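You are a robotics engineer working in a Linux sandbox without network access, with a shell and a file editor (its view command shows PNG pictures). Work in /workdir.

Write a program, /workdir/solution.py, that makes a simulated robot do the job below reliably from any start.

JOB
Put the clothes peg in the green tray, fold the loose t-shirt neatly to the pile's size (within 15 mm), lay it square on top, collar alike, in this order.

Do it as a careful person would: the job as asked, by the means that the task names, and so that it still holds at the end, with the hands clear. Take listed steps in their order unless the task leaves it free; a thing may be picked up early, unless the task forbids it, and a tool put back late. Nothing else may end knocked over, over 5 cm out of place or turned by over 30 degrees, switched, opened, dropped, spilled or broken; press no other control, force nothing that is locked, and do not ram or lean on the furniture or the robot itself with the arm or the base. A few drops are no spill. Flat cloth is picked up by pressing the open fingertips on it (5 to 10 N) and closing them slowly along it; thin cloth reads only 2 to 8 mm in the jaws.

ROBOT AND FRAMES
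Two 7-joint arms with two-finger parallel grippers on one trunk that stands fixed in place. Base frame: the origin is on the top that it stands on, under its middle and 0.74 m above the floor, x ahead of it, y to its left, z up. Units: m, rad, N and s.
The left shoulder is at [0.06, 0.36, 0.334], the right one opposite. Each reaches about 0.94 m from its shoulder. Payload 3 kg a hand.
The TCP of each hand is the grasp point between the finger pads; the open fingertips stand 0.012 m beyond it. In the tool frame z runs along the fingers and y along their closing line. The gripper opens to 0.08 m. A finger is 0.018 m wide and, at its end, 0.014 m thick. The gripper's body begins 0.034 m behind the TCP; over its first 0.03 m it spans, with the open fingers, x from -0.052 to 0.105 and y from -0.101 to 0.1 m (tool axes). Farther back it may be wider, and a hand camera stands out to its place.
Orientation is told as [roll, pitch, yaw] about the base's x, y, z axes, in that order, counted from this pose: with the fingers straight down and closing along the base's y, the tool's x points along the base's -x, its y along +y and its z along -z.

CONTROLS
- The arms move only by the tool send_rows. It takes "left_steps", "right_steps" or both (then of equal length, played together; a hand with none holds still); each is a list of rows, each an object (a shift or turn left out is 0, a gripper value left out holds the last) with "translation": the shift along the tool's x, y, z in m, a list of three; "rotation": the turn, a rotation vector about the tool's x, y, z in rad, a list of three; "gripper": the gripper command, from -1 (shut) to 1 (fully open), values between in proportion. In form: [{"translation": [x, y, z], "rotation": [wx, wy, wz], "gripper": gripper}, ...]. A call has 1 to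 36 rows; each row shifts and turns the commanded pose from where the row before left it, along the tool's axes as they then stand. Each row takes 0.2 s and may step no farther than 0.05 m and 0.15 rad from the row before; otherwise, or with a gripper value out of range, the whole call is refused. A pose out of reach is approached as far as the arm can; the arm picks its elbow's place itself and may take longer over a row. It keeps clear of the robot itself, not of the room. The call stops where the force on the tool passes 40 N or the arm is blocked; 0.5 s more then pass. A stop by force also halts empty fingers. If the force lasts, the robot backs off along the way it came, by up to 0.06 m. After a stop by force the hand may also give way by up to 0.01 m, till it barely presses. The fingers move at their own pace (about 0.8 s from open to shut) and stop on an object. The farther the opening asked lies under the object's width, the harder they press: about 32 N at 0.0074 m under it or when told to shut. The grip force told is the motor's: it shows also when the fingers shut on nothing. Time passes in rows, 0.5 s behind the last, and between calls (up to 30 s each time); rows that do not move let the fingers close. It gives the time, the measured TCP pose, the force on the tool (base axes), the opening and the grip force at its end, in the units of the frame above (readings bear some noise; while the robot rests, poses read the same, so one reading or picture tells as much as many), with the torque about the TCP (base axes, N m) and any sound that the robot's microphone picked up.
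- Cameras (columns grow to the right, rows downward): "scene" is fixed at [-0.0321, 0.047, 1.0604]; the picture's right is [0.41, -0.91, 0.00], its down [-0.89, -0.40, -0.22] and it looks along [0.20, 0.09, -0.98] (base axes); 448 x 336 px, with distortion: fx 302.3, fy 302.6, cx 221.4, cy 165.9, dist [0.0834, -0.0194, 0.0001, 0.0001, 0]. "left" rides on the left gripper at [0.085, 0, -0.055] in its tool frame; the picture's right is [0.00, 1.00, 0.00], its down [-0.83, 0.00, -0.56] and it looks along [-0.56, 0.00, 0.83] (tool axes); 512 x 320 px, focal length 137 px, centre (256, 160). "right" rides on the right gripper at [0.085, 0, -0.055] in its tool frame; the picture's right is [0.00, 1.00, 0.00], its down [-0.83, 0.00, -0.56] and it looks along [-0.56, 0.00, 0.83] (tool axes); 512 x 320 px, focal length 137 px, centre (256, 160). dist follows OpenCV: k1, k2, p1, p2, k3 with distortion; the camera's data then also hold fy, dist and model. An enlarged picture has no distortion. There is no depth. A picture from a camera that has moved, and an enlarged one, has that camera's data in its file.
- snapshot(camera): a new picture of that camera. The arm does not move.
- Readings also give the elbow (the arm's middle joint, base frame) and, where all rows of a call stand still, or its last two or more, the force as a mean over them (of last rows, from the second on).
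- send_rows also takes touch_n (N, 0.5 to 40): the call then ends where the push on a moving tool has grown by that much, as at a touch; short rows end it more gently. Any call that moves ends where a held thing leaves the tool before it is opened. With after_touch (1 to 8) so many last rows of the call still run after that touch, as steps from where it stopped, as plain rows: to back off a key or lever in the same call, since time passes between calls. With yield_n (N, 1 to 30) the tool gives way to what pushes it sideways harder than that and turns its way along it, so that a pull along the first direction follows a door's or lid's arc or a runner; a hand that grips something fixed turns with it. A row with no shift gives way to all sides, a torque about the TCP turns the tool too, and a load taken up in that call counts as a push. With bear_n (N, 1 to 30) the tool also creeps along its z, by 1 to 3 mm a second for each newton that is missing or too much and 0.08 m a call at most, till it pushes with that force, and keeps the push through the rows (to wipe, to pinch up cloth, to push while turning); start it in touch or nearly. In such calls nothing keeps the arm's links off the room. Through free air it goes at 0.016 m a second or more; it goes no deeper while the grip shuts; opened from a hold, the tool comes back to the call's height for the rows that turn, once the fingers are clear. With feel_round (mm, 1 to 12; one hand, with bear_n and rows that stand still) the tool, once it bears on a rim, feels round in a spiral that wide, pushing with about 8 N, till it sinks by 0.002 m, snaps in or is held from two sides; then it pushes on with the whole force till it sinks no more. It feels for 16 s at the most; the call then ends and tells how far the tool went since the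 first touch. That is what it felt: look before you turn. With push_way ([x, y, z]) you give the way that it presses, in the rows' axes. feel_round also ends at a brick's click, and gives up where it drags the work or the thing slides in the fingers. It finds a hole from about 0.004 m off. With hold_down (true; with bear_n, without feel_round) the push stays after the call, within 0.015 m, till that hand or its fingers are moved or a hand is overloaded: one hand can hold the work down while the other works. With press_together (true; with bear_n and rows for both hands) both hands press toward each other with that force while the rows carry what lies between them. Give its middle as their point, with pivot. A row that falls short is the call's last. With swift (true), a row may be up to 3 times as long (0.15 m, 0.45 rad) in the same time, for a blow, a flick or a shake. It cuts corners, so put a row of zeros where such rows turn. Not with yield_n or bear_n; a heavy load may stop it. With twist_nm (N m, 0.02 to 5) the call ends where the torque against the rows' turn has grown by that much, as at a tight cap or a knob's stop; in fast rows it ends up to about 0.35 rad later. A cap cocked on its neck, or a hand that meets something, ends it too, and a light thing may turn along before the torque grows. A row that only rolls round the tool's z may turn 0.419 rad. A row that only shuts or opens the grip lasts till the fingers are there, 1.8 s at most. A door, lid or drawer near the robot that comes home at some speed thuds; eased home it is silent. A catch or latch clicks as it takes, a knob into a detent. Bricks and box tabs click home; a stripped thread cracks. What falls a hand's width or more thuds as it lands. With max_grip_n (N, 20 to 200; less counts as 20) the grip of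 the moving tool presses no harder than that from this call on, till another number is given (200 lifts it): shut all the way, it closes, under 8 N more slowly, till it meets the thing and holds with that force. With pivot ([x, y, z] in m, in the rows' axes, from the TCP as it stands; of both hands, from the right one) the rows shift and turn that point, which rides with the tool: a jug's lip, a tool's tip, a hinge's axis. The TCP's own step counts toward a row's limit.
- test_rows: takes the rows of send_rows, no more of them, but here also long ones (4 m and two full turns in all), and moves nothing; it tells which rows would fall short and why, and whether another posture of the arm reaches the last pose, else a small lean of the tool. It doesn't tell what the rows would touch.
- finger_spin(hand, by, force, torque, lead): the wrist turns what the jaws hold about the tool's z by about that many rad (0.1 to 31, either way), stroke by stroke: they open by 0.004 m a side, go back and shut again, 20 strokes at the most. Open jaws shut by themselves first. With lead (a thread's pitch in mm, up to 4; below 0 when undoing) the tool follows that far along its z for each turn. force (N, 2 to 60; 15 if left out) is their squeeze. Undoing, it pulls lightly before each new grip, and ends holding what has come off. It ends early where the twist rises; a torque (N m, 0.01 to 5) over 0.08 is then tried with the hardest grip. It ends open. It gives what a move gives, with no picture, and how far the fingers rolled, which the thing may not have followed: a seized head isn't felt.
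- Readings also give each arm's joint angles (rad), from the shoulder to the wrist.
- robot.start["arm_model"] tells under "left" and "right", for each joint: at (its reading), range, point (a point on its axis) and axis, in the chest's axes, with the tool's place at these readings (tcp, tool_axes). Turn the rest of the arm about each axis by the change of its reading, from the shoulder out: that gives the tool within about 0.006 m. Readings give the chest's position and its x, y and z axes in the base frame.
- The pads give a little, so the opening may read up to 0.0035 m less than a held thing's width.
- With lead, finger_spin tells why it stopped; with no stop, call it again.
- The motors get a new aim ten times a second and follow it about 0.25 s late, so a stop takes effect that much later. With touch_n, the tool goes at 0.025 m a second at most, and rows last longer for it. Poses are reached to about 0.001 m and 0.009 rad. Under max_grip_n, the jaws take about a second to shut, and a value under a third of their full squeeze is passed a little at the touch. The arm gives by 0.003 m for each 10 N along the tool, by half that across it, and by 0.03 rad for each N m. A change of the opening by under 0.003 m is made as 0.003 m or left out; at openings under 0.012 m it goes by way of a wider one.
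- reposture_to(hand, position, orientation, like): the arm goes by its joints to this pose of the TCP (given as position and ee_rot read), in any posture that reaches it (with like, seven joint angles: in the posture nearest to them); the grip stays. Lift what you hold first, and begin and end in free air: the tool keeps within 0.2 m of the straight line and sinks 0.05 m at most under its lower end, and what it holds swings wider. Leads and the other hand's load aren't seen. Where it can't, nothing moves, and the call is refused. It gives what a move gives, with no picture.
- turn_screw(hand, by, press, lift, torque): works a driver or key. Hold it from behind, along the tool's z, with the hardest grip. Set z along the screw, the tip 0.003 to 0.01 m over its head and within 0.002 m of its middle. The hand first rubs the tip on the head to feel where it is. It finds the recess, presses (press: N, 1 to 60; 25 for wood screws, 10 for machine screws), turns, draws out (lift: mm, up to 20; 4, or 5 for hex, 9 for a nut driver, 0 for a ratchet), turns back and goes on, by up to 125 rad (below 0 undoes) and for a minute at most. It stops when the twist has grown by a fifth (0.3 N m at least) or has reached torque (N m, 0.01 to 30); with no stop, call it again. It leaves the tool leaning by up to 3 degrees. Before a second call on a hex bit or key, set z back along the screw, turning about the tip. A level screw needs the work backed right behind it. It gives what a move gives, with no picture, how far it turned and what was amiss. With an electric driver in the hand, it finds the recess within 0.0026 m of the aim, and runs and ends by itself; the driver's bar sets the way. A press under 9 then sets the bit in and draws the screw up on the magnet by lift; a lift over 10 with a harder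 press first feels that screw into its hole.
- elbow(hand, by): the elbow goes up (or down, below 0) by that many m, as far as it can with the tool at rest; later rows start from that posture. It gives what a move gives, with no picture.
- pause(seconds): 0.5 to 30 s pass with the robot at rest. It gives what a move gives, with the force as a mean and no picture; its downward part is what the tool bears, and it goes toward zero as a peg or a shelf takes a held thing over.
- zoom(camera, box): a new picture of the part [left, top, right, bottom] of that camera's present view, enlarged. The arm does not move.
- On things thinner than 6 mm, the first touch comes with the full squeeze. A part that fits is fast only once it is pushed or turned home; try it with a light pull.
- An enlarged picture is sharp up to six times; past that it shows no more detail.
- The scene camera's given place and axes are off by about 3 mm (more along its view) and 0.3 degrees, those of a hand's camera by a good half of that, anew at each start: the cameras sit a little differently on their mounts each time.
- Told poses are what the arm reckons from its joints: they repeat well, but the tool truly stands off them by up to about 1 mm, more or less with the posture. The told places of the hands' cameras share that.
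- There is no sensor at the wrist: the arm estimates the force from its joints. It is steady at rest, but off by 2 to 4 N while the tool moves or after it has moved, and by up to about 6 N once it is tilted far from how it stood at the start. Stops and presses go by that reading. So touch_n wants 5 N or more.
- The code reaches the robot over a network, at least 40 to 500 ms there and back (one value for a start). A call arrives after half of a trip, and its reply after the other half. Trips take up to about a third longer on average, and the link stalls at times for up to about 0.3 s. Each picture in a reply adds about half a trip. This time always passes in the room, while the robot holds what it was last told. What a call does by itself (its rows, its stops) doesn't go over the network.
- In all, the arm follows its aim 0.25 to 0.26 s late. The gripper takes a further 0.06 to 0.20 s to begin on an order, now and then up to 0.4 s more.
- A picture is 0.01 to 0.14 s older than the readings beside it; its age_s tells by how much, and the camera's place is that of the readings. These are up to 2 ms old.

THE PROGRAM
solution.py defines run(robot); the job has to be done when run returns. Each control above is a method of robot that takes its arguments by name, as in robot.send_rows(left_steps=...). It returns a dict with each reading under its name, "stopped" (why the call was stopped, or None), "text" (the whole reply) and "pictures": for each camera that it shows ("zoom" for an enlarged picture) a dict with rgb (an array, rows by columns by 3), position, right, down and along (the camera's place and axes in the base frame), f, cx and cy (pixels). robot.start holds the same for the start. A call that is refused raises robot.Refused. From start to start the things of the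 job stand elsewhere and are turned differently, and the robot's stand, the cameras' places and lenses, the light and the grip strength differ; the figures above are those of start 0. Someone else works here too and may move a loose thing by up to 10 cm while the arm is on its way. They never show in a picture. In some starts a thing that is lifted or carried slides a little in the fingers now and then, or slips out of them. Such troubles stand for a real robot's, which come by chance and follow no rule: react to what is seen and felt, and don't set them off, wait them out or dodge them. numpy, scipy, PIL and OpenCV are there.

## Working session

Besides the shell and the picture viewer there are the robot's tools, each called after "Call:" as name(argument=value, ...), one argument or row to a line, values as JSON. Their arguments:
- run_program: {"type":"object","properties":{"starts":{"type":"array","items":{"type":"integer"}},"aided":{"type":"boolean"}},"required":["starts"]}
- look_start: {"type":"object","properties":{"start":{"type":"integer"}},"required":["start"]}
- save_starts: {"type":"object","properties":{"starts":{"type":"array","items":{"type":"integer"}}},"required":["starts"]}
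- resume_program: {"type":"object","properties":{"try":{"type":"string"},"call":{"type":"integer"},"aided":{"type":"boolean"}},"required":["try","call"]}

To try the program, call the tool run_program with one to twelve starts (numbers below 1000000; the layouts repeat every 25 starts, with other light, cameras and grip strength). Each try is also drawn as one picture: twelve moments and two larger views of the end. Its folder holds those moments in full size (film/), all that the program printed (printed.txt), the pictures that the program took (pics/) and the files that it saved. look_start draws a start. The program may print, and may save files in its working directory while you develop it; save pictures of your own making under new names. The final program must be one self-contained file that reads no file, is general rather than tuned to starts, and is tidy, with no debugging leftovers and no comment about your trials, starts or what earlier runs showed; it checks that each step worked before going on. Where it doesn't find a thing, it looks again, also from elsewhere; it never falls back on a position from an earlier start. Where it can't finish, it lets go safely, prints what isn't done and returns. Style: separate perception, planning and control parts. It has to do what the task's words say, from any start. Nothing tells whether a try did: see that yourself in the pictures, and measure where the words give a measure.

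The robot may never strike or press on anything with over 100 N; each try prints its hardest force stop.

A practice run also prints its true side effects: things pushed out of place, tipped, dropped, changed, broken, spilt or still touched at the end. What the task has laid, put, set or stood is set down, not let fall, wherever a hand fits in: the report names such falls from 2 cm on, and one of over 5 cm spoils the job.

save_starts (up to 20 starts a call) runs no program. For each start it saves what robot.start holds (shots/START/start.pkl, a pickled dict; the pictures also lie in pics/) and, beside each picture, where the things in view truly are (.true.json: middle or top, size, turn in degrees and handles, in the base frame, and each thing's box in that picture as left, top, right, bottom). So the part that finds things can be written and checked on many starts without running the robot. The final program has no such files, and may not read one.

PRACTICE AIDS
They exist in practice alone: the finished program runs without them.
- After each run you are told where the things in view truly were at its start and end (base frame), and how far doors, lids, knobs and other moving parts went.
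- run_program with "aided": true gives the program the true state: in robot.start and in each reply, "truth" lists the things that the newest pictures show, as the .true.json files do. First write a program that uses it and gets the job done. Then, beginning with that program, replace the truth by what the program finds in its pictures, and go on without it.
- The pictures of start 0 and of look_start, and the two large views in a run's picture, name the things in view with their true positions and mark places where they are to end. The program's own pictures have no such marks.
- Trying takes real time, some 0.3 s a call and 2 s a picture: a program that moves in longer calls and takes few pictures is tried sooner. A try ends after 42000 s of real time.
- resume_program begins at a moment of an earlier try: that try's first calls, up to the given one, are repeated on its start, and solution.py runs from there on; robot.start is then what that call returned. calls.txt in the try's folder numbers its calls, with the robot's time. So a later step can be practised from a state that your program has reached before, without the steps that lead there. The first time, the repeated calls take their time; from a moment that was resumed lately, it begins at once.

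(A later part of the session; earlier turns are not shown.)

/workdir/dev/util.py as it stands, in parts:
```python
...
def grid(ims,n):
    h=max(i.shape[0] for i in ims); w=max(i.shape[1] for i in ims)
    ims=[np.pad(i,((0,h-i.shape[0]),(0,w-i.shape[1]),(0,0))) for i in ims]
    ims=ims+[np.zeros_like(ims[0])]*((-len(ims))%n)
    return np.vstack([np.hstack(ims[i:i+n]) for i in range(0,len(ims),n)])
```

Call:
run_program(
  starts=[5,30,55,80,105,130,155,180],
  aided=true,
)

```text
start 5: the program ran to its end; ended at 63 s after 30 calls; force stops 0; side effects: pressed on shop window with the arm or base; picture: runs/007_start5/film.png
truly, at the start (base frame, m): clothes peg middle [0.226, -0.018, 0.007], turned -17.0 degrees; green tray top [0.161, 0.589, 0.004], turned -179.0 degrees; orange t-shirt middle [0.403, 0.226, 0.022], its own corners (two of the hem, then the upper outer ends) [[0.438, 0.27, 0.003], [0.402, 0.219, 0.002], [0.346, 0.267, 0.001], [0.494, 0.143, 0.002]], the middle of its top edge [0.378, 0.174, 0.002], 22% lying open; folded orange t-shirt middle [0.473, 0.506, 0.031], turned 91.0 degrees; folded orange t-shirt middle [0.462, 0.514, 0.01], turned 88.0 degrees; green tray middle [0.161, 0.589, 0.014], turned 91.0 degrees
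truly, at the end (base frame, m): clothes peg middle [0.226, -0.018, 0.007], turned -17.0 degrees; green tray top [0.161, 0.589, 0.004], turned -179.0 degrees; orange t-shirt middle [0.286, 0.097, 0.02], its own corners (two of the hem, then the upper outer ends) [[0.226, 0.034, 0.002], [0.291, -0.092, 0.002], [0.287, -0.067, 0.001], [0.296, 0.338, 0.01]], the middle of its top edge [0.27, 0.159, 0.002], 26% lying open; folded orange t-shirt middle [0.473, 0.506, 0.031], turned 91.0 degrees; folded orange t-shirt middle [0.462, 0.514, 0.01], turned 88.0 degrees; green tray middle [0.161, 0.589, 0.014], turned 91.0 degrees
 -0.264, 0.4587] rot=[0.005, 0.001, 1.567] F=[-1.1, 1.7, 0.5] w=0.0027 g=24.2
    TEXT the left upper arm leant on something, up to 253 N | hardest press of base, trunk or arm so far: 248 N | stops so far: 1 | stopped in row 9 (right hand): the arm was blocked (upper arm on something outside); the commanded pose is now the measured one
    J [-0.14, -1.018, 0.251, 2.532, 0.227, 1.62, -0.487] [0.138, -0.923, 0.14, 2.503, 0.11, 1.562, -1.346]
   cloth [[0.283, -0.038, 0.284], [0.315, -0.266, 0.448], [0.33, -0.119, 0.154], [0.312, 0.275, 0.443]] neck [0.303, 0.124, 0.223] open 0.17 top 0.463
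#25 send_rows real 17.8s t=54.0 stop=None pics=[] 
    left p=[0.3049, 0.2869, 0.4562] rot=[-0.016, 0.0, -0.49] F=[-0.2, 0.4, 1.4] w=0.04 g=0.1 
    right p=[0.3161, -0.264, 0.4586] rot=[0.005, 0.001, 1.567] F=[-0.9, -0.1, 0.8] w=0.0398 g=0.1
    TEXT the left upper arm leant on something, up to 8 N | hardest press of base, trunk or arm so far: 248 N | stops so far: 1
    J [-0.14, -1.018, 0.251, 2.532, 0.227, 1.618, -0.489] [0.138, -0.923, 0.14, 2.503, 0.11, 1.562, -1.346]
#26 send_rows real 10.8s t=58.8 stop=None pics=[] 
    left p=[0.4511, 0.5491, 0.3026] rot=[-0.012, 0.0, -0.492] F=[0.5, 1.1, 1.5] w=0.04 g=0.0 
    right p=[0.4483, -0.4996, 0.3009] rot=[0.005, 0.002, 1.569] F=[-0.5, -0.3, 1.3] w=0.0398 g=0.0
    TEXT the left upper arm leant on something, up to 8 N | hardest press of base, trunk or arm so far: 248 N | stops so far: 1
    J [-0.606, -0.304, 0.148, 2.473, 0.061, 0.979, -0.991] [-0.201, -0.374, -0.138, 2.545, -0.065, 0.974, -1.862]
   cloth [[0.226, 0.034, 0.002], [0.291, -0.092, 0.002], [0.287, -0.067, 0.001], [0.296, 0.338, 0.01]] neck [0.27, 0.159, 0.002] open 0.26 top 0.066
#27 snapshot real 0.9s t=None stop=None pics=['scene']
#28 send_rows real 2.8s t=62.7 stop=None pics=[] 
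    left p=[0.4519, 0.5496, 0.3026] rot=[-0.011, 0.002, -0.492] F=[0.8, 1.5, 1.5] w=0.04 g=0.1 
    right p=[0.4715, 0.016, 0.4126] rot=[-0.003, 0.454, 0.295] F=[-0.5, -0.6, -1.5] w=0.0398 g=0.1
    TEXT hardest press of base, trunk or arm so far: 248 N | stops so far: 1
    J [-0.606, -0.3, 0.148, 2.471, 0.059, 0.979, -0.99] [0.168, 0.335, 0.62, 1.449, 0.019, 1.82, 0.504]
#29 snapshot real 0.5s t=None stop=None pics=['right']
#30 zoom real 0.6s t=None stop=None pics=['zoom']
    TEXT 2.00 times; it has an f, cx and cy of its own
   cloth [[0.226, 0.034, 0.002], [0.291, -0.092, 0.002], [0.287, -0.067, 0.001], [0.296, 0.338, 0.01]] neck [0.27, 0.159, 0.002] open 0.26 top 0.066

start 30: the program ran to its end; ended at 58 s after 28 calls; force stops 0; side effects: none; picture: runs/007_start30/film.png
truly, at the start (base frame, m): clothes peg middle [0.226, -0.018, 0.007], turned -17.0 degrees; green tray top [0.161, 0.589, 0.004], turned -179.0 degrees; orange t-shirt middle [0.403, 0.226, 0.022], its own corners (two of the hem, then the upper outer ends) [[0.438, 0.27, 0.003], [0.402, 0.219, 0.002], [0.346, 0.267, 0.001], [0.494, 0.143, 0.002]], the middle of its top edge [0.378, 0.174, 0.002], 22% lying open; folded orange t-shirt middle [0.473, 0.506, 0.031], turned 91.0 degrees; folded orange t-shirt middle [0.462, 0.514, 0.01], turned 88.0 degrees; green tray middle [0.161, 0.589, 0.014], turned 91.0 degrees
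truly, at the end (base frame, m): clothes peg middle [0.226, -0.018, 0.007], turned -17.0 degrees; green tray top [0.161, 0.589, 0.004], turned -179.0 degrees; orange t-shirt middle [0.322, -0.003, 0.016], its own corners (two of the hem, then the upper outer ends) [[0.319, 0.108, 0.002], [0.308, -0.138, 0.002], [0.287, -0.206, 0.012], [0.339, 0.223, 0.001]], the middle of its top edge [0.406, 0.003, 0.002], 31% lying open; folded orange t-shirt middle [0.473, 0.506, 0.031], turned 91.0 degrees; folded orange t-shirt middle [0.462, 0.514, 0.01], turned 88.0 degrees; green tray middle [0.161, 0.589, 0.014], turned 91.0 degrees
] w=0.0014 g=39.8 
    right p=[0.3071, -0.2489, 0.4608] rot=[0.001, 0.002, 1.56] F=[0.6, 4.5, -0.7] w=0.0049 g=40.0
    TEXT the right upper arm leant on something, up to 136 N | hardest press of base, trunk or arm so far: 127 N | stops so far: 1 | stopped in row 9 (left hand): the arm was blocked (upper arm on something outside); the commanded pose is now the measured one
    J [-0.044, -0.986, 0.234, 2.519, 0.204, 1.592, -0.405] [0.253, -0.929, 0.108, 2.505, 0.086, 1.564, -1.244]
   cloth [[0.333, 0.135, 0.139], [0.32, -0.159, 0.153], [0.307, -0.254, 0.447], [0.311, 0.261, 0.441]] neck [0.369, -0.004, 0.433] open 0.21 top 0.469
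#23 send_rows real 17.4s t=49.0 stop=None pics=[] 
    left p=[0.309, 0.2697, 0.4585] rot=[-0.005, -0.005, -0.5] F=[-0.5, -1.6, 0.7] w=0.0403 g=0.1 
    right p=[0.3067, -0.2492, 0.4608] rot=[0.001, 0.002, 1.56] F=[0.5, 1.8, 0.0] w=0.04 g=0.1
    TEXT the left upper arm leant on something, up to 34 N | hardest press of base, trunk or arm so far: 127 N | stops so far: 1
    J [-0.044, -0.984, 0.236, 2.519, 0.204, 1.592, -0.405] [0.253, -0.93, 0.108, 2.506, 0.086, 1.566, -1.244]
#24 send_rows real 13.4s t=53.7 stop=None pics=[] 
    left p=[0.4478, 0.5506, 0.2991] rot=[-0.007, -0.007, -0.499] F=[-0.3, 0.5, 1.8] w=0.0403 g=0.1 
    right p=[0.4496, -0.4999, 0.3008] rot=[0.0, 0.0, 1.562] F=[-0.9, 1.2, -0.6] w=0.04 g=0.0
    TEXT hardest press of base, trunk or arm so far: 127 N | stops so far: 1
    J [-0.515, -0.307, 0.054, 2.492, 0.031, 0.958, -0.981] [-0.117, -0.379, -0.222, 2.545, -0.098, 0.969, -1.829]
   cloth [[0.319, 0.108, 0.002], [0.308, -0.138, 0.002], [0.287, -0.206, 0.012], [0.339, 0.223, 0.001]] neck [0.406, 0.003, 0.002] open 0.31 top 0.05
#25 snapshot real 0.7s t=None stop=None pics=['scene']
#26 send_rows real 3.0s t=57.6 stop=None pics=[] 
    left p=[0.4488, 0.5505, 0.2987] rot=[-0.005, -0.004, -0.497] F=[0.3, -1.1, 2.5] w=0.0403 g=0.0 
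    right p=[0.4709, 0.017, 0.4123] rot=[-0.004, 0.45, 0.295] F=[0.3, -0.1, 0.0] w=0.04 g=0.1
    TEXT hardest press of base, trunk or arm so far: 127 N | stops so far: 1
    J [-0.515, -0.305, 0.056, 2.491, 0.028, 0.958, -0.976] [0.257, 0.316, 0.51, 1.452, 0.049, 1.817, 0.482]
#27 snapshot real 0.6s t=None stop=None pics=['right']
#28 zoom real 0.9s t=None stop=None pics=['zoom']
    TEXT 2.00 times; it has an f, cx and cy of its own
   cloth [[0.319, 0.108, 0.002], [0.308, -0.138, 0.002], [0.287, -0.206, 0.012], [0.339, 0.223, 0.001]] neck [0.406, 0.003, 0.002] open 0.31 top 0.05

start 55: the program ran to its end; ended at 55 s after 28 calls; force stops 0; side effects: none; picture: runs/007_start55/film.png
truly, at the start (base frame, m): clothes peg middle [0.226, -0.018, 0.007], turned -17.0 degrees; green tray top [0.161, 0.589, 0.004], turned -179.0 degrees; orange t-shirt middle [0.403, 0.226, 0.022], its own corners (two of the hem, then the upper outer ends) [[0.438, 0.27, 0.003], [0.402, 0.219, 0.002], [0.346, 0.267, 0.001], [0.494, 0.143, 0.002]], the middle of its top edge [0.378, 0.174, 0.002], 22% lying open; folded orange t-shirt middle [0.473, 0.506, 0.031], turned 91.0 degrees; folded orange t-shirt middle [0.462, 0.514, 0.01], turned 88.0 degrees; green tray middle [0.161, 0.589, 0.014], turned 91.0 degrees
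truly, at the end (base frame, m): clothes peg middle [0.208, -0.01, 0.007], turned -9.0 degrees; green tray top [0.161, 0.589, 0.004], turned -179.0 degrees; orange t-shirt middle [0.296, 0.084, 0.011], its own corners (two of the hem, then the upper outer ends) [[0.391, 0.041, 0.002], [0.342, -0.13, 0.002], [0.183, -0.096, 0.006], [0.327, 0.319, 0.005]], the middle of its top edge [0.274, 0.104, 0.032], 49% lying open; folded orange t-shirt middle [0.473, 0.506, 0.031], turned 91.0 degrees; folded orange t-shirt middle [0.462, 0.514, 0.01], turned 88.0 degrees; green tray middle [0.161, 0.589, 0.014], turned 91.0 degrees
.4] w=0.0018 g=22.1 
    right p=[0.3011, -0.2403, 0.4537] rot=[0.002, 0.0, 1.575] F=[0.1, 1.7, -0.5] w=0.0043 g=41.0
    TEXT the left upper arm leant on something, up to 59 N | hardest press of base, trunk or arm so far: 86 N | stops so far: 1 | stopped in row 8 (left hand): the arm was blocked (upper arm on something outside); the commanded pose is now the measured one
    J [0.045, -0.967, 0.202, 2.52, 0.18, 1.573, -0.337] [0.209, -0.948, 0.159, 2.527, 0.131, 1.559, -1.274]
   cloth [[0.341, -0.06, 0.269], [0.308, -0.241, 0.42], [0.293, -0.264, 0.434], [0.315, 0.25, 0.44]] neck [0.36, -0.017, 0.447] open 0.21 top 0.464
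#23 send_rows real 16.6s t=46.1 stop=None pics=[] 
    left p=[0.3093, 0.2598, 0.4577] rot=[-0.012, -0.011, -0.499] F=[0.2, 1.0, -1.9] w=0.0398 g=0.1 
    right p=[0.3007, -0.2405, 0.4539] rot=[0.004, 0.0, 1.575] F=[1.4, -0.5, 1.6] w=0.0403 g=0.1
    TEXT the left upper arm leant on something, up to 38 N | hardest press of base, trunk or arm so far: 86 N | stops so far: 1
    J [0.045, -0.965, 0.202, 2.52, 0.182, 1.573, -0.335] [0.209, -0.946, 0.159, 2.525, 0.129, 1.56, -1.274]
#24 send_rows real 16.0s t=50.8 stop=None pics=[] 
    left p=[0.4487, 0.5513, 0.3001] rot=[-0.014, -0.012, -0.499] F=[-1.1, 0.2, 0.6] w=0.0398 g=0.0 
    right p=[0.449, -0.4999, 0.301] rot=[0.002, -0.002, 1.576] F=[-1.0, -0.8, -1.1] w=0.0403 g=0.1
    TEXT hardest press of base, trunk or arm so far: 86 N | stops so far: 1
    J [-0.386, -0.304, -0.075, 2.485, -0.005, 0.963, -0.955] [-0.18, -0.374, -0.161, 2.543, -0.068, 0.972, -1.866]
   cloth [[0.391, 0.041, 0.002], [0.342, -0.13, 0.002], [0.183, -0.096, 0.006], [0.327, 0.319, 0.005]] neck [0.274, 0.104, 0.032] open 0.49 top 0.046
#25 snapshot real 1.2s t=None stop=None pics=['scene']
#26 send_rows real 2.8s t=54.5 stop=None pics=[] 
    left p=[0.4491, 0.5511, 0.2998] rot=[-0.01, -0.01, -0.499] F=[-1.5, 0.3, 0.4] w=0.0398 g=0.1 
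    right p=[0.4714, 0.0157, 0.4127] rot=[-0.007, 0.449, 0.3] F=[-0.8, 1.1, 0.1] w=0.0403 g=0.1
    TEXT hardest press of base, trunk or arm so far: 86 N | stops so far: 1
    J [-0.386, -0.304, -0.073, 2.485, -0.009, 0.962, -0.949] [0.175, 0.33, 0.611, 1.452, 0.017, 1.817, 0.497]
#27 snapshot real 0.7s t=None stop=None pics=['right']
#28 zoom real 0.8s t=None stop=None pics=['zoom']
    TEXT 2.00 times; it has an f, cx and cy of its own
   cloth [[0.391, 0.041, 0.002], [0.342, -0.13, 0.002], [0.183, -0.096, 0.006], [0.327, 0.319, 0.005]] neck [0.274, 0.104, 0.032] open 0.49 top 0.046

start 80: the program ran to its end; ended at 59 s after 27 calls; force stops 0; side effects: pressed on shop window with the arm or base; picture: runs/007_start80/film.png
truly, at the start (base frame, m): clothes peg middle [0.226, -0.018, 0.007], turned -17.0 degrees; green tray top [0.161, 0.589, 0.004], turned -179.0 degrees; orange t-shirt middle [0.403, 0.226, 0.022], its own corners (two of the hem, then the upper outer ends) [[0.438, 0.27, 0.003], [0.402, 0.219, 0.002], [0.346, 0.267, 0.001], [0.494, 0.143, 0.002]], the middle of its top edge [0.378, 0.174, 0.002], 22% lying open; folded orange t-shirt middle [0.473, 0.506, 0.031], turned 91.0 degrees; folded orange t-shirt middle [0.462, 0.514, 0.01], turned 88.0 degrees; green tray middle [0.161, 0.589, 0.014], turned 91.0 degrees
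truly, at the end (base frame, m): clothes peg middle [0.226, -0.018, 0.007], turned -17.0 degrees; green tray top [0.161, 0.589, 0.004], turned -179.0 degrees; orange t-shirt middle [0.334, 0.066, 0.022], its own corners (two of the hem, then the upper outer ends) [[0.304, 0.126, 0.001], [0.315, -0.104, 0.003], [0.365, -0.112, 0.005], [0.413, 0.283, 0.011]], the middle of its top edge [0.386, 0.086, 0.005], 28% lying open; folded orange t-shirt middle [0.473, 0.506, 0.031], turned 91.0 degrees; folded orange t-shirt middle [0.462, 0.514, 0.01], turned 88.0 degrees; green tray middle [0.161, 0.589, 0.014], turned 91.0 degrees
=[-0.006, 0.0, -0.494] F=[-0.2, -2.0, -1.3] w=0.0017 g=26.4 
    right p=[0.3035, -0.2335, 0.4599] rot=[0.004, 0.005, 1.574] F=[0.1, 3.0, -0.4] w=0.0039 g=31.5
    TEXT the left upper arm leant on something, up to 167 N | hardest press of base, trunk or arm so far: 235 N | stops so far: 1 | stopped in row 9 (left hand): the arm was blocked (upper arm on something outside); the commanded pose is now the measured one
    J [0.038, -0.929, 0.218, 2.508, 0.18, 1.553, -0.326] [0.253, -0.92, 0.145, 2.499, 0.112, 1.562, -1.234]
   cloth [[0.32, 0.127, 0.128], [0.293, -0.165, 0.143], [0.302, -0.239, 0.443], [0.327, 0.246, 0.441]] neck [0.36, -0.016, 0.39] open 0.19 top 0.465
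#22 send_rows real 12.7s t=49.2 stop=None pics=[] 
    left p=[0.3189, 0.256, 0.4538] rot=[-0.006, 0.0, -0.494] F=[-0.1, -0.1, -1.2] w=0.0396 g=0.0 
    right p=[0.3035, -0.2335, 0.4599] rot=[0.004, 0.005, 1.574] F=[0.2, 1.1, 0.1] w=0.0399 g=0.0
    TEXT hardest press of base, trunk or arm so far: 235 N | stops so far: 1
    J [0.038, -0.927, 0.218, 2.508, 0.18, 1.552, -0.326] [0.253, -0.92, 0.145, 2.499, 0.112, 1.562, -1.234]
#23 send_rows real 10.2s t=54.1 stop=None pics=[] 
    left p=[0.4495, 0.5506, 0.3007] rot=[-0.009, -0.002, -0.494] F=[1.2, -0.5, -0.9] w=0.0396 g=0.1 
    right p=[0.4509, -0.5013, 0.2998] rot=[0.002, 0.003, 1.574] F=[0.8, 1.9, 0.0] w=0.0399 g=0.1
    TEXT hardest press of base, trunk or arm so far: 235 N | stops so far: 1
    J [-0.393, -0.304, -0.061, 2.482, -0.014, 0.967, -0.939] [-0.147, -0.368, -0.194, 2.539, -0.087, 0.965, -1.852]
   cloth [[0.304, 0.126, 0.001], [0.315, -0.104, 0.003], [0.365, -0.112, 0.005], [0.413, 0.283, 0.011]] neck [0.386, 0.086, 0.005] open 0.28 top 0.069
#24 snapshot real 1.0s t=None stop=None pics=['scene']
#25 send_rows real 2.8s t=57.9 stop=None pics=[] 
    left p=[0.4498, 0.5504, 0.3005] rot=[-0.005, 0.0, -0.494] F=[1.0, -0.1, -0.1] w=0.0396 g=0.1 
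    right p=[0.4704, 0.0172, 0.4126] rot=[-0.002, 0.449, 0.297] F=[0.3, -2.0, 1.4] w=0.0399 g=0.1
    TEXT hardest press of base, trunk or arm so far: 235 N | stops so far: 1
    J [-0.393, -0.302, -0.059, 2.482, -0.017, 0.967, -0.934] [0.234, 0.316, 0.538, 1.454, 0.042, 1.815, 0.485]
#26 snapshot real 0.6s t=None stop=None pics=['right']
#27 zoom real 0.6s t=None stop=None pics=['zoom']
    TEXT 2.00 times; it has an f, cx and cy of its own
   cloth [[0.304, 0.126, 0.001], [0.315, -0.104, 0.003], [0.365, -0.112, 0.005], [0.413, 0.283, 0.011]] neck [0.386, 0.086, 0.005] open 0.28 top 0.069

start 105: the program ran to its end; ended at 62 s after 30 calls; force stops 0; side effects: none; picture: runs/007_start105/film.png
truly, at the start (base frame, m): clothes peg middle [0.226, -0.018, 0.007], turned -17.0 degrees; green tray top [0.161, 0.589, 0.004], turned -179.0 degrees; orange t-shirt middle [0.403, 0.226, 0.022], its own corners (two of the hem, then the upper outer ends) [[0.437, 0.27, 0.003], [0.402, 0.219, 0.002], [0.346, 0.267, 0.001], [0.494, 0.143, 0.002]], the middle of its top edge [0.378, 0.174, 0.002], 22% lying open; folded orange t-shirt middle [0.473, 0.506, 0.031], turned 91.0 degrees; folded orange t-shirt middle [0.462, 0.514, 0.01], turned 88.0 degrees; green tray middle [0.161, 0.589, 0.014], turned 91.0 degrees
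truly, at the end (base frame, m): clothes peg middle [0.226, -0.018, 0.007], turned -17.0 degrees; green tray top [0.161, 0.589, 0.004], turned -179.0 degrees; orange t-shirt middle [0.292, -0.267, 0.024], its own corners (two of the hem, then the upper outer ends) [[0.28, -0.302, 0.017], [0.376, -0.312, 0.002], [0.283, -0.383, 0.014], [0.351, -0.181, 0.001]], the middle of its top edge [0.335, -0.213, 0.042], 21% lying open; folded orange t-shirt middle [0.473, 0.506, 0.031], turned 91.0 degrees; folded orange t-shirt middle [0.462, 0.514, 0.01], turned 88.0 degrees; green tray middle [0.161, 0.589, 0.014], turned 91.0 degrees
ot=[-0.002, 0.004, -0.496] F=[0.3, -2.5, -0.1] w=0.0 g=24.3 
    right p=[0.3078, -0.2638, 0.46] rot=[-0.005, -0.002, 0.005] F=[0.6, -0.1, -2.1] w=0.0045 g=30.9
    TEXT the left upper arm leant on something, up to 85 N | hardest press of base, trunk or arm so far: 84 N | stops so far: 1 | stopped in row 9 (left hand): the arm was blocked (upper arm on something outside); the commanded pose is now the measured one
    J [0.012, -0.937, 0.168, 2.512, 0.136, 1.564, -0.387] [0.321, -0.942, 0.033, 2.517, 0.021, 1.566, 0.337]
   cloth [[0.296, -0.29, 0.391], [0.373, -0.273, 0.262], [0.304, -0.322, 0.319], [0.339, -0.199, 0.128]] neck [0.337, -0.258, 0.378] open 0.11 top 0.459
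#25 send_rows real 12.0s t=53.0 stop=None pics=[] 
    left p=[0.3212, 0.2856, 0.457] rot=[-0.002, 0.002, -0.496] F=[0.3, -2.4, -0.1] w=0.04 g=0.0 
    right p=[0.3078, -0.2638, 0.46] rot=[-0.005, -0.002, 0.005] F=[0.7, -0.1, -1.6] w=0.0405 g=0.0
    TEXT hardest press of base, trunk or arm so far: 84 N | stops so far: 1
    J [0.012, -0.939, 0.168, 2.513, 0.136, 1.564, -0.387] [0.321, -0.941, 0.033, 2.517, 0.021, 1.566, 0.337]
#26 send_rows real 7.8s t=57.8 stop=None pics=[] 
    left p=[0.4498, 0.5498, 0.3009] rot=[-0.003, 0.0, -0.497] F=[1.0, -2.7, 0.0] w=0.04 g=0.0 
    right p=[0.4491, -0.5005, 0.3009] rot=[-0.004, -0.003, 0.004] F=[0.7, 0.8, -0.7] w=0.0405 g=0.0
    TEXT hardest press of base, trunk or arm so far: 84 N | stops so far: 1
    J [-0.365, -0.305, -0.086, 2.485, -0.03, 0.963, -0.927] [-0.038, -0.387, -0.297, 2.545, -0.138, 0.969, -0.241]
   cloth [[0.28, -0.302, 0.017], [0.376, -0.312, 0.002], [0.283, -0.383, 0.014], [0.351, -0.181, 0.001]] neck [0.335, -0.213, 0.042] open 0.21 top 0.079
#27 snapshot real 0.8s t=None stop=None pics=['scene']
#28 send_rows real 2.5s t=61.5 stop=None pics=[] 
    left p=[0.4501, 0.5497, 0.3007] rot=[-0.002, 0.002, -0.497] F=[2.6, -1.7, 0.4] w=0.04 g=0.0 
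    right p=[0.4698, 0.0154, 0.4123] rot=[0.002, 0.452, 0.303] F=[0.4, -0.2, -1.4] w=0.0405 g=0.0
    TEXT hardest press of base, trunk or arm so far: 84 N | stops so far: 1
    J [-0.365, -0.305, -0.086, 2.484, -0.031, 0.963, -0.925] [0.431, 0.288, 0.291, 1.459, 0.103, 1.82, 0.429]
#29 snapshot real 0.4s t=None stop=None pics=['right']
#30 zoom real 0.4s t=None stop=None pics=['zoom']
    TEXT 2.00 times; it has an f, cx and cy of its own
   cloth [[0.28, -0.302, 0.017], [0.376, -0.312, 0.002], [0.283, -0.383, 0.014], [0.351, -0.181, 0.001]] neck [0.335, -0.213, 0.042] open 0.21 top 0.079

start 130: the program ran to its end; ended at 56 s after 25 calls; force stops 0; side effects: pressed on shop window with the arm or base; picture: runs/007_start130/film.png
truly, at the start (base frame, m): clothes peg middle [0.226, -0.018, 0.007], turned -17.0 degrees; green tray top [0.161, 0.589, 0.004], turned -179.0 degrees; orange t-shirt middle [0.403, 0.226, 0.022], its own corners (two of the hem, then the upper outer ends) [[0.438, 0.27, 0.003], [0.402, 0.219, 0.002], [0.346, 0.267, 0.001], [0.494, 0.143, 0.002]], the middle of its top edge [0.378, 0.174, 0.002], 22% lying open; folded orange t-shirt middle [0.473, 0.506, 0.031], turned 91.0 degrees; folded orange t-shirt middle [0.462, 0.514, 0.01], turned 88.0 degrees; green tray middle [0.161, 0.589, 0.014], turned 91.0 degrees
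truly, at the end (base frame, m): clothes peg middle [0.226, -0.018, 0.007], turned -17.0 degrees; green tray top [0.161, 0.589, 0.004], turned -179.0 degrees; orange t-shirt middle [0.307, -0.29, 0.022], its own corners (two of the hem, then the upper outer ends) [[0.262, -0.321, 0.008], [0.302, -0.473, 0.005], [0.281, -0.142, 0.019], [0.32, -0.207, 0.009]], the middle of its top edge [0.412, -0.237, 0.018], 26% lying open; folded orange t-shirt middle [0.473, 0.506, 0.031], turned 91.0 degrees; folded orange t-shirt middle [0.462, 0.514, 0.01], turned 88.0 degrees; green tray middle [0.161, 0.589, 0.014], turned 91.0 degrees
 right p=[0.3029, -0.2273, 0.4599] rot=[-0.007, -0.003, -0.007] F=[-0.3, 3.1, 0.2] w=0.0041 g=40.9
    TEXT the left upper arm leant on something, up to 255 N | hardest press of base, trunk or arm so far: 251 N | stops so far: 1 | stopped in row 9 (left hand): the arm was blocked (upper arm on something outside); the commanded pose is now the measured one
    J [-0.11, -0.997, 0.326, 2.508, 0.281, 1.611, -0.417] [0.346, -0.911, 0.103, 2.499, 0.073, 1.548, 0.414]
   cloth [[0.317, 0.12, 0.137], [0.309, -0.179, 0.148], [0.301, -0.235, 0.444], [0.316, 0.237, 0.443]] neck [0.364, -0.017, 0.386] open 0.21 top 0.462
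#20 send_rows real 25.6s t=44.0 stop=None pics=[] 
    left p=[0.3056, 0.2471, 0.4562] rot=[-0.011, 0.004, -0.499] F=[-1.9, -0.9, 0.2] w=0.0396 g=0.0 
    right p=[0.303, -0.2269, 0.4595] rot=[-0.007, -0.005, -0.007] F=[-0.1, 0.5, 0.3] w=0.0401 g=0.0
    TEXT the left upper arm leant on something, up to 31 N | hardest press of base, trunk or arm so far: 251 N | stops so far: 1
    J [-0.108, -0.995, 0.326, 2.506, 0.281, 1.611, -0.417] [0.346, -0.909, 0.103, 2.499, 0.073, 1.548, 0.414]
#21 send_rows real 18.6s t=49.8 stop=None pics=[] 
    left p=[0.45, 0.5505, 0.2994] rot=[-0.011, 0.004, -0.499] F=[-1.6, -0.4, 0.8] w=0.0396 g=0.1 
    right p=[0.4513, -0.4997, 0.2995] rot=[-0.007, -0.005, -0.007] F=[0.0, 0.5, -1.7] w=0.0401 g=0.1
    TEXT hardest press of base, trunk or arm so far: 251 N | stops so far: 1
    J [-0.674, -0.304, 0.211, 2.478, 0.08, 0.972, -1.018] [-0.086, -0.377, -0.246, 2.546, -0.115, 0.958, -0.243]
   cloth [[0.262, -0.321, 0.008], [0.302, -0.473, 0.005], [0.281, -0.142, 0.019], [0.32, -0.207, 0.009]] neck [0.412, -0.237, 0.018] open 0.26 top 0.063
#22 snapshot real 1.2s t=None stop=None pics=['scene']
#23 send_rows real 3.3s t=54.7 stop=None pics=[] 
    left p=[0.45, 0.5504, 0.2994] rot=[-0.011, 0.004, -0.499] F=[-0.7, -0.6, 0.7] w=0.0396 g=0.1 
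    right p=[0.4698, 0.0152, 0.4143] rot=[0.004, 0.447, 0.296] F=[0.1, -0.5, -0.6] w=0.0401 g=0.1
    TEXT hardest press of base, trunk or arm so far: 251 N | stops so far: 1
    J [-0.674, -0.304, 0.211, 2.478, 0.08, 0.972, -1.018] [0.393, 0.284, 0.335, 1.461, 0.098, 1.815, 0.443]
#24 snapshot real 0.7s t=None stop=None pics=['right']
#25 zoom real 0.8s t=None stop=None pics=['zoom']
    TEXT 2.00 times; it has an f, cx and cy of its own
   cloth [[0.262, -0.321, 0.008], [0.302, -0.473, 0.005], [0.281, -0.142, 0.019], [0.32, -0.207, 0.009]] neck [0.412, -0.237, 0.018] open 0.26 top 0.063

start 155: the program ran to its end; ended at 65 s after 27 calls; force stops 0; side effects: none; picture: runs/007_start155/film.png
truly, at the start (base frame, m): clothes peg middle [0.226, -0.018, 0.007], turned -17.0 degrees; green tray top [0.161, 0.589, 0.004], turned -179.0 degrees; orange t-shirt middle [0.403, 0.226, 0.022], its own corners (two of the hem, then the upper outer ends) [[0.438, 0.27, 0.003], [0.402, 0.219, 0.002], [0.346, 0.267, 0.001], [0.494, 0.143, 0.002]], the middle of its top edge [0.378, 0.174, 0.002], 22% lying open; folded orange t-shirt middle [0.473, 0.506, 0.031], turned 91.0 degrees; folded orange t-shirt middle [0.462, 0.514, 0.01], turned 88.0 degrees; green tray middle [0.161, 0.589, 0.014], turned 91.0 degrees
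truly, at the end (base frame, m): clothes peg middle [0.226, -0.018, 0.007], turned -17.0 degrees; green tray top [0.161, 0.589, 0.004], turned -179.0 degrees; orange t-shirt middle [0.313, -0.237, 0.014], its own corners (two of the hem, then the upper outer ends) [[0.38, -0.22, 0.003], [0.39, -0.419, 0.005], [0.274, -0.404, 0.006], [0.262, -0.051, 0.013]], the middle of its top edge [0.285, -0.28, 0.042], 34% lying open; folded orange t-shirt middle [0.473, 0.506, 0.031], turned 91.0 degrees; folded orange t-shirt middle [0.462, 0.514, 0.01], turned 88.0 degrees; green tray middle [0.161, 0.589, 0.014], turned 91.0 degrees
.004, -0.002, -0.004] F=[0.6, 4.9, -1.1] w=0.0034 g=35.0
    TEXT the left upper arm leant on something, up to 64 N | hardest press of base, trunk or arm so far: 60 N | stops so far: 1 | stopped in row 9 (left hand): the arm was blocked (upper arm on something outside); the commanded pose is now the measured one
    J [0.031, -0.963, 0.232, 2.513, 0.204, 1.574, -0.332] [0.354, -0.911, 0.082, 2.503, 0.061, 1.548, 0.407]
   cloth [[0.372, -0.068, 0.277], [0.309, -0.264, 0.436], [0.291, -0.261, 0.433], [0.314, 0.241, 0.44]] neck [0.361, -0.032, 0.459] open 0.23 top 0.479
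#22 send_rows real 13.3s t=54.2 stop=None pics=[] 
    left p=[0.3085, 0.251, 0.4576] rot=[-0.016, -0.011, -0.499] F=[1.7, 0.1, -1.2] w=0.0403 g=0.1 
    right p=[0.3054, -0.2328, 0.4585] rot=[-0.005, -0.004, -0.004] F=[1.1, 1.5, 0.1] w=0.0395 g=0.1
    TEXT the left upper arm leant on something, up to 18 N | hardest press of base, trunk or arm so far: 60 N | stops so far: 1
    J [0.033, -0.965, 0.229, 2.515, 0.206, 1.573, -0.333] [0.353, -0.909, 0.084, 2.505, 0.059, 1.545, 0.407]
#23 send_rows real 10.8s t=59.8 stop=None pics=[] 
    left p=[0.4499, 0.5501, 0.3022] rot=[-0.014, -0.012, -0.499] F=[2.0, 1.1, -0.6] w=0.0403 g=0.0 
    right p=[0.4509, -0.5005, 0.2995] rot=[-0.005, -0.002, -0.004] F=[-0.4, -0.7, -1.9] w=0.0395 g=0.0
    TEXT the left upper arm leant on something, up to 8 N | hardest press of base, trunk or arm so far: 60 N | stops so far: 1
    J [-0.459, -0.304, -0.002, 2.48, 0.021, 0.97, -0.972] [-0.066, -0.377, -0.269, 2.543, -0.124, 0.963, -0.243]
   cloth [[0.38, -0.22, 0.003], [0.39, -0.419, 0.005], [0.274, -0.404, 0.006], [0.262, -0.051, 0.013]] neck [0.285, -0.28, 0.042] open 0.34 top 0.052
#24 snapshot real 0.8s t=None stop=None pics=['scene']
#25 send_rows real 3.2s t=64.4 stop=None pics=[] 
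    left p=[0.4499, 0.5501, 0.3021] rot=[-0.014, -0.012, -0.499] F=[2.7, 1.5, -0.8] w=0.0403 g=0.0 
    right p=[0.47, 0.0151, 0.4141] rot=[-0.004, 0.451, 0.297] F=[0.2, -0.4, -0.9] w=0.0395 g=0.0
    TEXT hardest press of base, trunk or arm so far: 60 N | stops so far: 1
    J [-0.459, -0.304, -0.002, 2.48, 0.021, 0.97, -0.972] [0.41, 0.288, 0.318, 1.457, 0.096, 1.822, 0.44]
#26 snapshot real 0.5s t=None stop=None pics=['right']
#27 zoom real 0.5s t=None stop=None pics=['zoom']
    TEXT 2.00 times; it has an f, cx and cy of its own
   cloth [[0.38, -0.22, 0.003], [0.39, -0.419, 0.005], [0.274, -0.404, 0.006], [0.262, -0.051, 0.013]] neck [0.285, -0.28, 0.042] open 0.34 top 0.052

start 180: the program ran to its end; ended at 51 s after 29 calls; force stops 0; side effects: none; picture: runs/007_start180/film.png
truly, at the start (base frame, m): clothes peg middle [0.226, -0.018, 0.007], turned -17.0 degrees; green tray top [0.161, 0.589, 0.004], turned -179.0 degrees; orange t-shirt middle [0.403, 0.226, 0.022], its own corners (two of the hem, then the upper outer ends) [[0.438, 0.27, 0.003], [0.402, 0.219, 0.002], [0.346, 0.267, 0.001], [0.494, 0.143, 0.002]], the middle of its top edge [0.378, 0.174, 0.002], 22% lying open; folded orange t-shirt middle [0.473, 0.506, 0.031], turned 91.0 degrees; folded orange t-shirt middle [0.462, 0.514, 0.01], turned 88.0 degrees; green tray middle [0.161, 0.589, 0.014], turned 91.0 degrees
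truly, at the end (base frame, m): clothes peg middle [0.226, -0.018, 0.007], turned -17.0 degrees; green tray top [0.161, 0.589, 0.004], turned -179.0 degrees; orange t-shirt middle [0.322, 0.12, 0.019], its own corners (two of the hem, then the upper outer ends) [[0.334, 0.143, 0.001], [0.309, -0.079, 0.002], [0.379, -0.047, 0.002], [0.401, 0.319, 0.014]], the middle of its top edge [0.38, 0.204, 0.005], 31% lying open; folded orange t-shirt middle [0.473, 0.506, 0.031], turned 91.0 degrees; folded orange t-shirt middle [0.462, 0.514, 0.01], turned 88.0 degrees; green tray middle [0.161, 0.589, 0.014], turned 91.0 degrees
] rot=[-0.002, -0.003, -0.005] F=[0.1, 3.3, -2.2] w=0.0035 g=18.1
    TEXT the right upper arm leant on something, up to 56 N | hardest press of base, trunk or arm so far: 58 N | stops so far: 1 | stopped in row 9 (left hand): the arm was blocked (upper arm on something outside); the commanded pose is now the measured one
    J [-0.075, -0.993, 0.26, 2.517, 0.22, 1.597, -0.422] [0.311, -0.932, 0.073, 2.512, 0.056, 1.557, 0.36]
   cloth [[0.334, 0.132, 0.145], [0.303, -0.159, 0.155], [0.307, -0.25, 0.447], [0.314, 0.257, 0.44]] neck [0.364, -0.007, 0.407] open 0.23 top 0.457
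#24 send_rows real 29.5s t=42.1 stop=None pics=[] 
    left p=[0.3087, 0.2679, 0.4584] rot=[0.0, -0.004, -0.5] F=[0.7, 0.2, -0.1] w=0.0398 g=0.0 
    right p=[0.3059, -0.249, 0.4598] rot=[-0.002, -0.003, -0.005] F=[0.7, -1.2, -0.8] w=0.0406 g=0.1
    TEXT the left upper arm leant on something, up to 25 N | hardest press of base, trunk or arm so far: 58 N | stops so far: 1
    J [-0.073, -0.991, 0.26, 2.517, 0.22, 1.595, -0.422] [0.311, -0.934, 0.073, 2.513, 0.056, 1.557, 0.36]
#25 send_rows real 12.7s t=46.9 stop=None pics=[] 
    left p=[0.4496, 0.5501, 0.3004] rot=[-0.002, -0.005, -0.502] F=[0.7, 0.2, -0.2] w=0.0398 g=0.1 
    right p=[0.4508, -0.5005, 0.3015] rot=[-0.002, -0.005, -0.005] F=[-0.1, -0.7, -1.2] w=0.0406 g=0.0
    TEXT the left upper arm leant on something, up to 6 N | hardest press of base, trunk or arm so far: 58 N | stops so far: 1
    J [-0.567, -0.307, 0.106, 2.489, 0.045, 0.958, -0.991] [-0.079, -0.38, -0.258, 2.541, -0.115, 0.965, -0.248]
   cloth [[0.334, 0.143, 0.001], [0.309, -0.079, 0.002], [0.379, -0.047, 0.002], [0.401, 0.319, 0.014]] neck [0.38, 0.204, 0.005] open 0.31 top 0.056
#26 snapshot real 1.1s t=None stop=None pics=['scene']
#27 send_rows real 2.9s t=50.7 stop=None pics=[] 
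    left p=[0.4498, 0.5502, 0.3002] rot=[0.0, -0.004, -0.5] F=[0.8, 0.4, 0.5] w=0.0398 g=0.0 
    right p=[0.4697, 0.0164, 0.412] rot=[-0.007, 0.454, 0.302] F=[-1.4, -1.2, -1.7] w=0.0406 g=0.1
    TEXT hardest press of base, trunk or arm so far: 58 N | stops so far: 1
    J [-0.565, -0.307, 0.108, 2.489, 0.044, 0.958, -0.988] [0.403, 0.295, 0.332, 1.452, 0.089, 1.824, 0.442]
#28 snapshot real 0.5s t=None stop=None pics=['right']
#29 zoom real 0.5s t=None stop=None pics=['zoom']
    TEXT 2.00 times; it has an f, cx and cy of its own
   cloth [[0.334, 0.143, 0.001], [0.309, -0.079, 0.002], [0.379, -0.047, 0.002], [0.401, 0.319, 0.014]] neck [0.38, 0.204, 0.005] open 0.31 top 0.056
```

```bash
cd /workdir; for s in 5 30 55 80 105 130 155 180; do echo == $s; grep -E "SEP" runs/007_start$s/printed.txt | awk '{printf "%.3f:%.1f ", $2,$3}'; echo; grep -E "^#" runs/007_start$s/printed.txt | awk '{printf "%s/%s ", $4,$5}' | cut -c1-200; done; grep -E "^#|cloth|left p|right p" runs/007_start105/printed.txt | sed -n 1,50p | cut -c1-150 | grep -A4 -E "^#(3|4|5|11|12|13) "; python3 -c "
import sys; sys.path.insert(0,'dev')
from util import *
import glob
ims=[]
for s in (5,30,55,80,105,130,155,180):
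    fs=sorted(glob.glob(f'runs/007_start{s}/pics/*zoom.png')); ims.append(cv2.imread(fs[0]))
cv2.imwrite('dev/a.png',grid(ims,3))"
```

```text
== 5
0.435:-0.4 0.450:0.8 0.465:0.7 0.480:1.1 0.495:1.4 0.510:1.1 0.524:1.0 0.540:1.4 0.554:1.9 
2.5s/t=2.8 16.2s/t=6.3 168.7s/t=13.9 46.8s/t=18.1 52.1s/t=22.4 28.6s/t=24.6 3.1s/t=None 3.9s/t=None 3.3s/t=None 27.9s/t=27.4 111.9s/t=35.2 57.7s/t=38.8 13.0s/t=39.9 15.3s/t=41.1 14.1s/t=42.2 9.3s/t=43
== 30
0.434:1.5 0.450:1.3 0.465:1.5 0.480:2.2 0.495:1.6 0.510:2.8 0.524:5.0 
2.1s/t=2.4 15.7s/t=6.1 78.4s/t=9.5 80.9s/t=13.8 39.2s/t=18.1 39.3s/t=21.0 4.0s/t=None 4.6s/t=None 4.7s/t=None 33.2s/t=24.4 116.1s/t=31.9 68.2s/t=36.2 15.9s/t=37.3 15.7s/t=38.4 16.1s/t=39.6 19.6s/t=40.
== 55
0.434:0.7 0.450:1.1 0.465:1.6 0.480:1.1 0.494:2.4 0.509:4.3 
2.1s/t=2.5 17.7s/t=5.9 181.8s/t=13.6 53.8s/t=17.9 17.5s/t=19.8 52.8s/t=23.9 29.8s/t=25.9 2.9s/t=None 3.7s/t=None 3.9s/t=None 29.3s/t=28.9 50.1s/t=32.0 61.9s/t=35.3 16.8s/t=36.4 17.9s/t=37.4 18.9s/t=38
== 80
0.435:2.2 0.450:2.0 0.465:2.5 0.480:2.8 0.494:4.1 
1.9s/t=2.3 13.0s/t=5.8 72.1s/t=9.1 80.3s/t=13.9 19.6s/t=16.5 47.4s/t=20.8 25.0s/t=23.0 3.5s/t=None 4.2s/t=None 3.8s/t=None 31.7s/t=26.1 124.5s/t=33.6 63.2s/t=37.1 15.8s/t=38.2 14.7s/t=39.2 15.2s/t=40.
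== 105
0.446:1.0 0.450:2.1 0.465:1.6 0.480:1.6 0.495:1.4 0.510:1.7 0.525:1.6 0.540:0.7 0.555:2.1 
1.8s/t=2.1 13.1s/t=5.5 159.6s/t=13.1 46.6s/t=17.2 64.4s/t=22.2 30.7s/t=24.2 1.6s/t=None 2.3s/t=None 2.6s/t=None 48.1s/t=27.9 175.3s/t=35.1 57.9s/t=38.7 13.9s/t=39.5 11.0s/t=40.5 12.0s/t=41.5 11.3s/t=4
== 130
0.435:0.9 0.449:0.7 0.465:2.6 0.480:4.2 
2.2s/t=2.5 18.2s/t=6.5 93.8s/t=10.1 74.9s/t=14.3 59.0s/t=19.6 25.7s/t=21.8 4.1s/t=None 6.7s/t=None 5.4s/t=None 47.9s/t=26.6 61.8s/t=30.2 57.5s/t=33.9 20.0s/t=35.1 15.8s/t=36.3 17.2s/t=37.5 20.3s/t=38.
== 155
0.435:0.9 0.449:1.6 0.465:2.5 0.479:3.6 0.493:6.3 
2.0s/t=2.3 17.2s/t=5.6 78.6s/t=8.9 76.3s/t=13.0 18.3s/t=14.9 58.5s/t=20.0 38.5s/t=22.9 3.0s/t=None 4.5s/t=None 4.2s/t=None 59.0s/t=27.9 241.7s/t=40.2 52.1s/t=43.7 10.4s/t=44.8 12.9s/t=45.9 12.0s/t=47.
== 180
0.435:-1.0 0.450:-1.0 0.466:0.4 0.479:0.9 0.495:1.9 0.510:2.2 0.524:5.6 
2.0s/t=2.2 16.9s/t=6.0 60.2s/t=8.6 72.3s/t=12.7 23.1s/t=14.5 49.8s/t=19.4 30.3s/t=21.6 1.7s/t=None 2.7s/t=None 2.3s/t=None 41.5s/t=25.1 42.0s/t=27.7 51.2s/t=31.0 12.9s/t=32.0 9.6s/t=33.0 13.0s/t=33.9 
#3 send_rows real 159.6s t=13.1 stop=None pics=[] 
    left p=[0.4975, 0.1608, 0.0173] rot=[0.001, -0.002, -1.021] F=[0.0, -2.8, 7.3] w=0.0019 g=13.2 
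    right p=[0.5196, -0.3001, 0.3497] rot=[0.004, 0.004, 0.503] F=[1.0, 1.9, -1.1] w=0.08 g=0.0
   cloth [[0.439, 0.271, 0.003], [0.402, 0.219, 0.002], [0.346, 0.267, 0.001], [0.504, 0.151, 0.001]] neck [0.379, 0.175, 0.002] open 0.22 top 0.063
#4 send_rows real 46.6s t=17.2 stop=None pics=[] 
    left p=[0.4202, -0.02, 0.5768] rot=[0.002, 0.004, -0.497] F=[1.0, -0.7, -0.8] w=0.0018 g=13.0 
    right p=[0.5196, -0.3002, 0.3497] rot=[0.003, 0.003, 0.501] F=[0.7, 1.4, -1.8] w=0.08 g=0.0
   cloth [[0.405, -0.022, 0.2], [0.459, -0.038, 0.047], [0.38, -0.069, 0.078], [0.429, -0.028, 0.56]] neck [0.464, -0.087, 0.307] open 0.13 top 0.57
#5 send_rows real 64.4s t=22.2 stop=None pics=[] 
    left p=[0.4227, 0.3394, 0.0799] rot=[-0.004, 0.001, -0.499] F=[-0.7, -0.6, -1.1] w=0.0018 g=13.1 
    right p=[0.5196, -0.3001, 0.3497] rot=[0.003, 0.004, 0.503] F=[0.7, 1.3, -1.8] w=0.08 g=0.1
   cloth [[0.403, 0.092, 0.011], [0.452, 0.037, 0.002], [0.366, -0.005, 0.001], [0.431, 0.33, 0.063]] neck [0.48, 0.136, 0.035] open 0.29 top 0.073
#6 send_rows real 30.7s t=24.2 stop=None pics=[] 
--
#11 send_rows real 175.3s t=35.1 stop=None pics=[] 
    left p=[0.4228, 0.3395, 0.0797] rot=[-0.002, 0.001, -0.499] F=[1.9, -1.8, -0.6] w=0.0018 g=13.0 
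    right p=[0.4526, 0.048, 0.0217] rot=[0.011, -0.005, -0.007] F=[0.1, 2.7, 7.0] w=0.0081 g=5.9
   cloth [[0.398, 0.088, 0.01], [0.452, 0.039, 0.001], [0.366, -0.005, 0.001], [0.43, 0.33, 0.064]] neck [0.481, 0.124, 0.03] open 0.29 top 0.073
#12 send_rows real 57.9s t=38.7 stop=None pics=[] 
    left p=[0.4799, 0.2131, 0.4599] rot=[-0.009, -0.002, -0.504] F=[0.8, -17.5, -0.2] w=0.0025 g=15.0 
    right p=[0.4827, -0.1951, 0.4596] rot=[0.007, 0.004, 0.005] F=[0.5, 16.4, -1.6] w=0.0051 g=30.9
#13 send_rows real 13.9s t=39.5 stop=stopped in row 2 (left hand): the held thing left the tool; the commanded pose is now the measured one pics=[] 
    left p=[0.4809, 0.2336, 0.4596] rot=[0.0, -0.002, -0.497] F=[1.9, -0.9, -0.9] w=0.0 g=24.7 
    right p=[0.481, -0.2122, 0.4592] rot=[-0.005, 0.004, 0.005] F=[0.5, 1.1, -1.7] w=0.0045 g=30.8
   cloth [[0.469, -0.245, 0.395], [0.563, -0.29, 0.281], [0.467, -0.302, 0.333], [0.478, -0.141, 0.14]] neck [0.507, -0.201, 0.376] open 0.15 top 0.45
#14 send_rows real 11.0s t=40.5 stop=None pics=[] 
```

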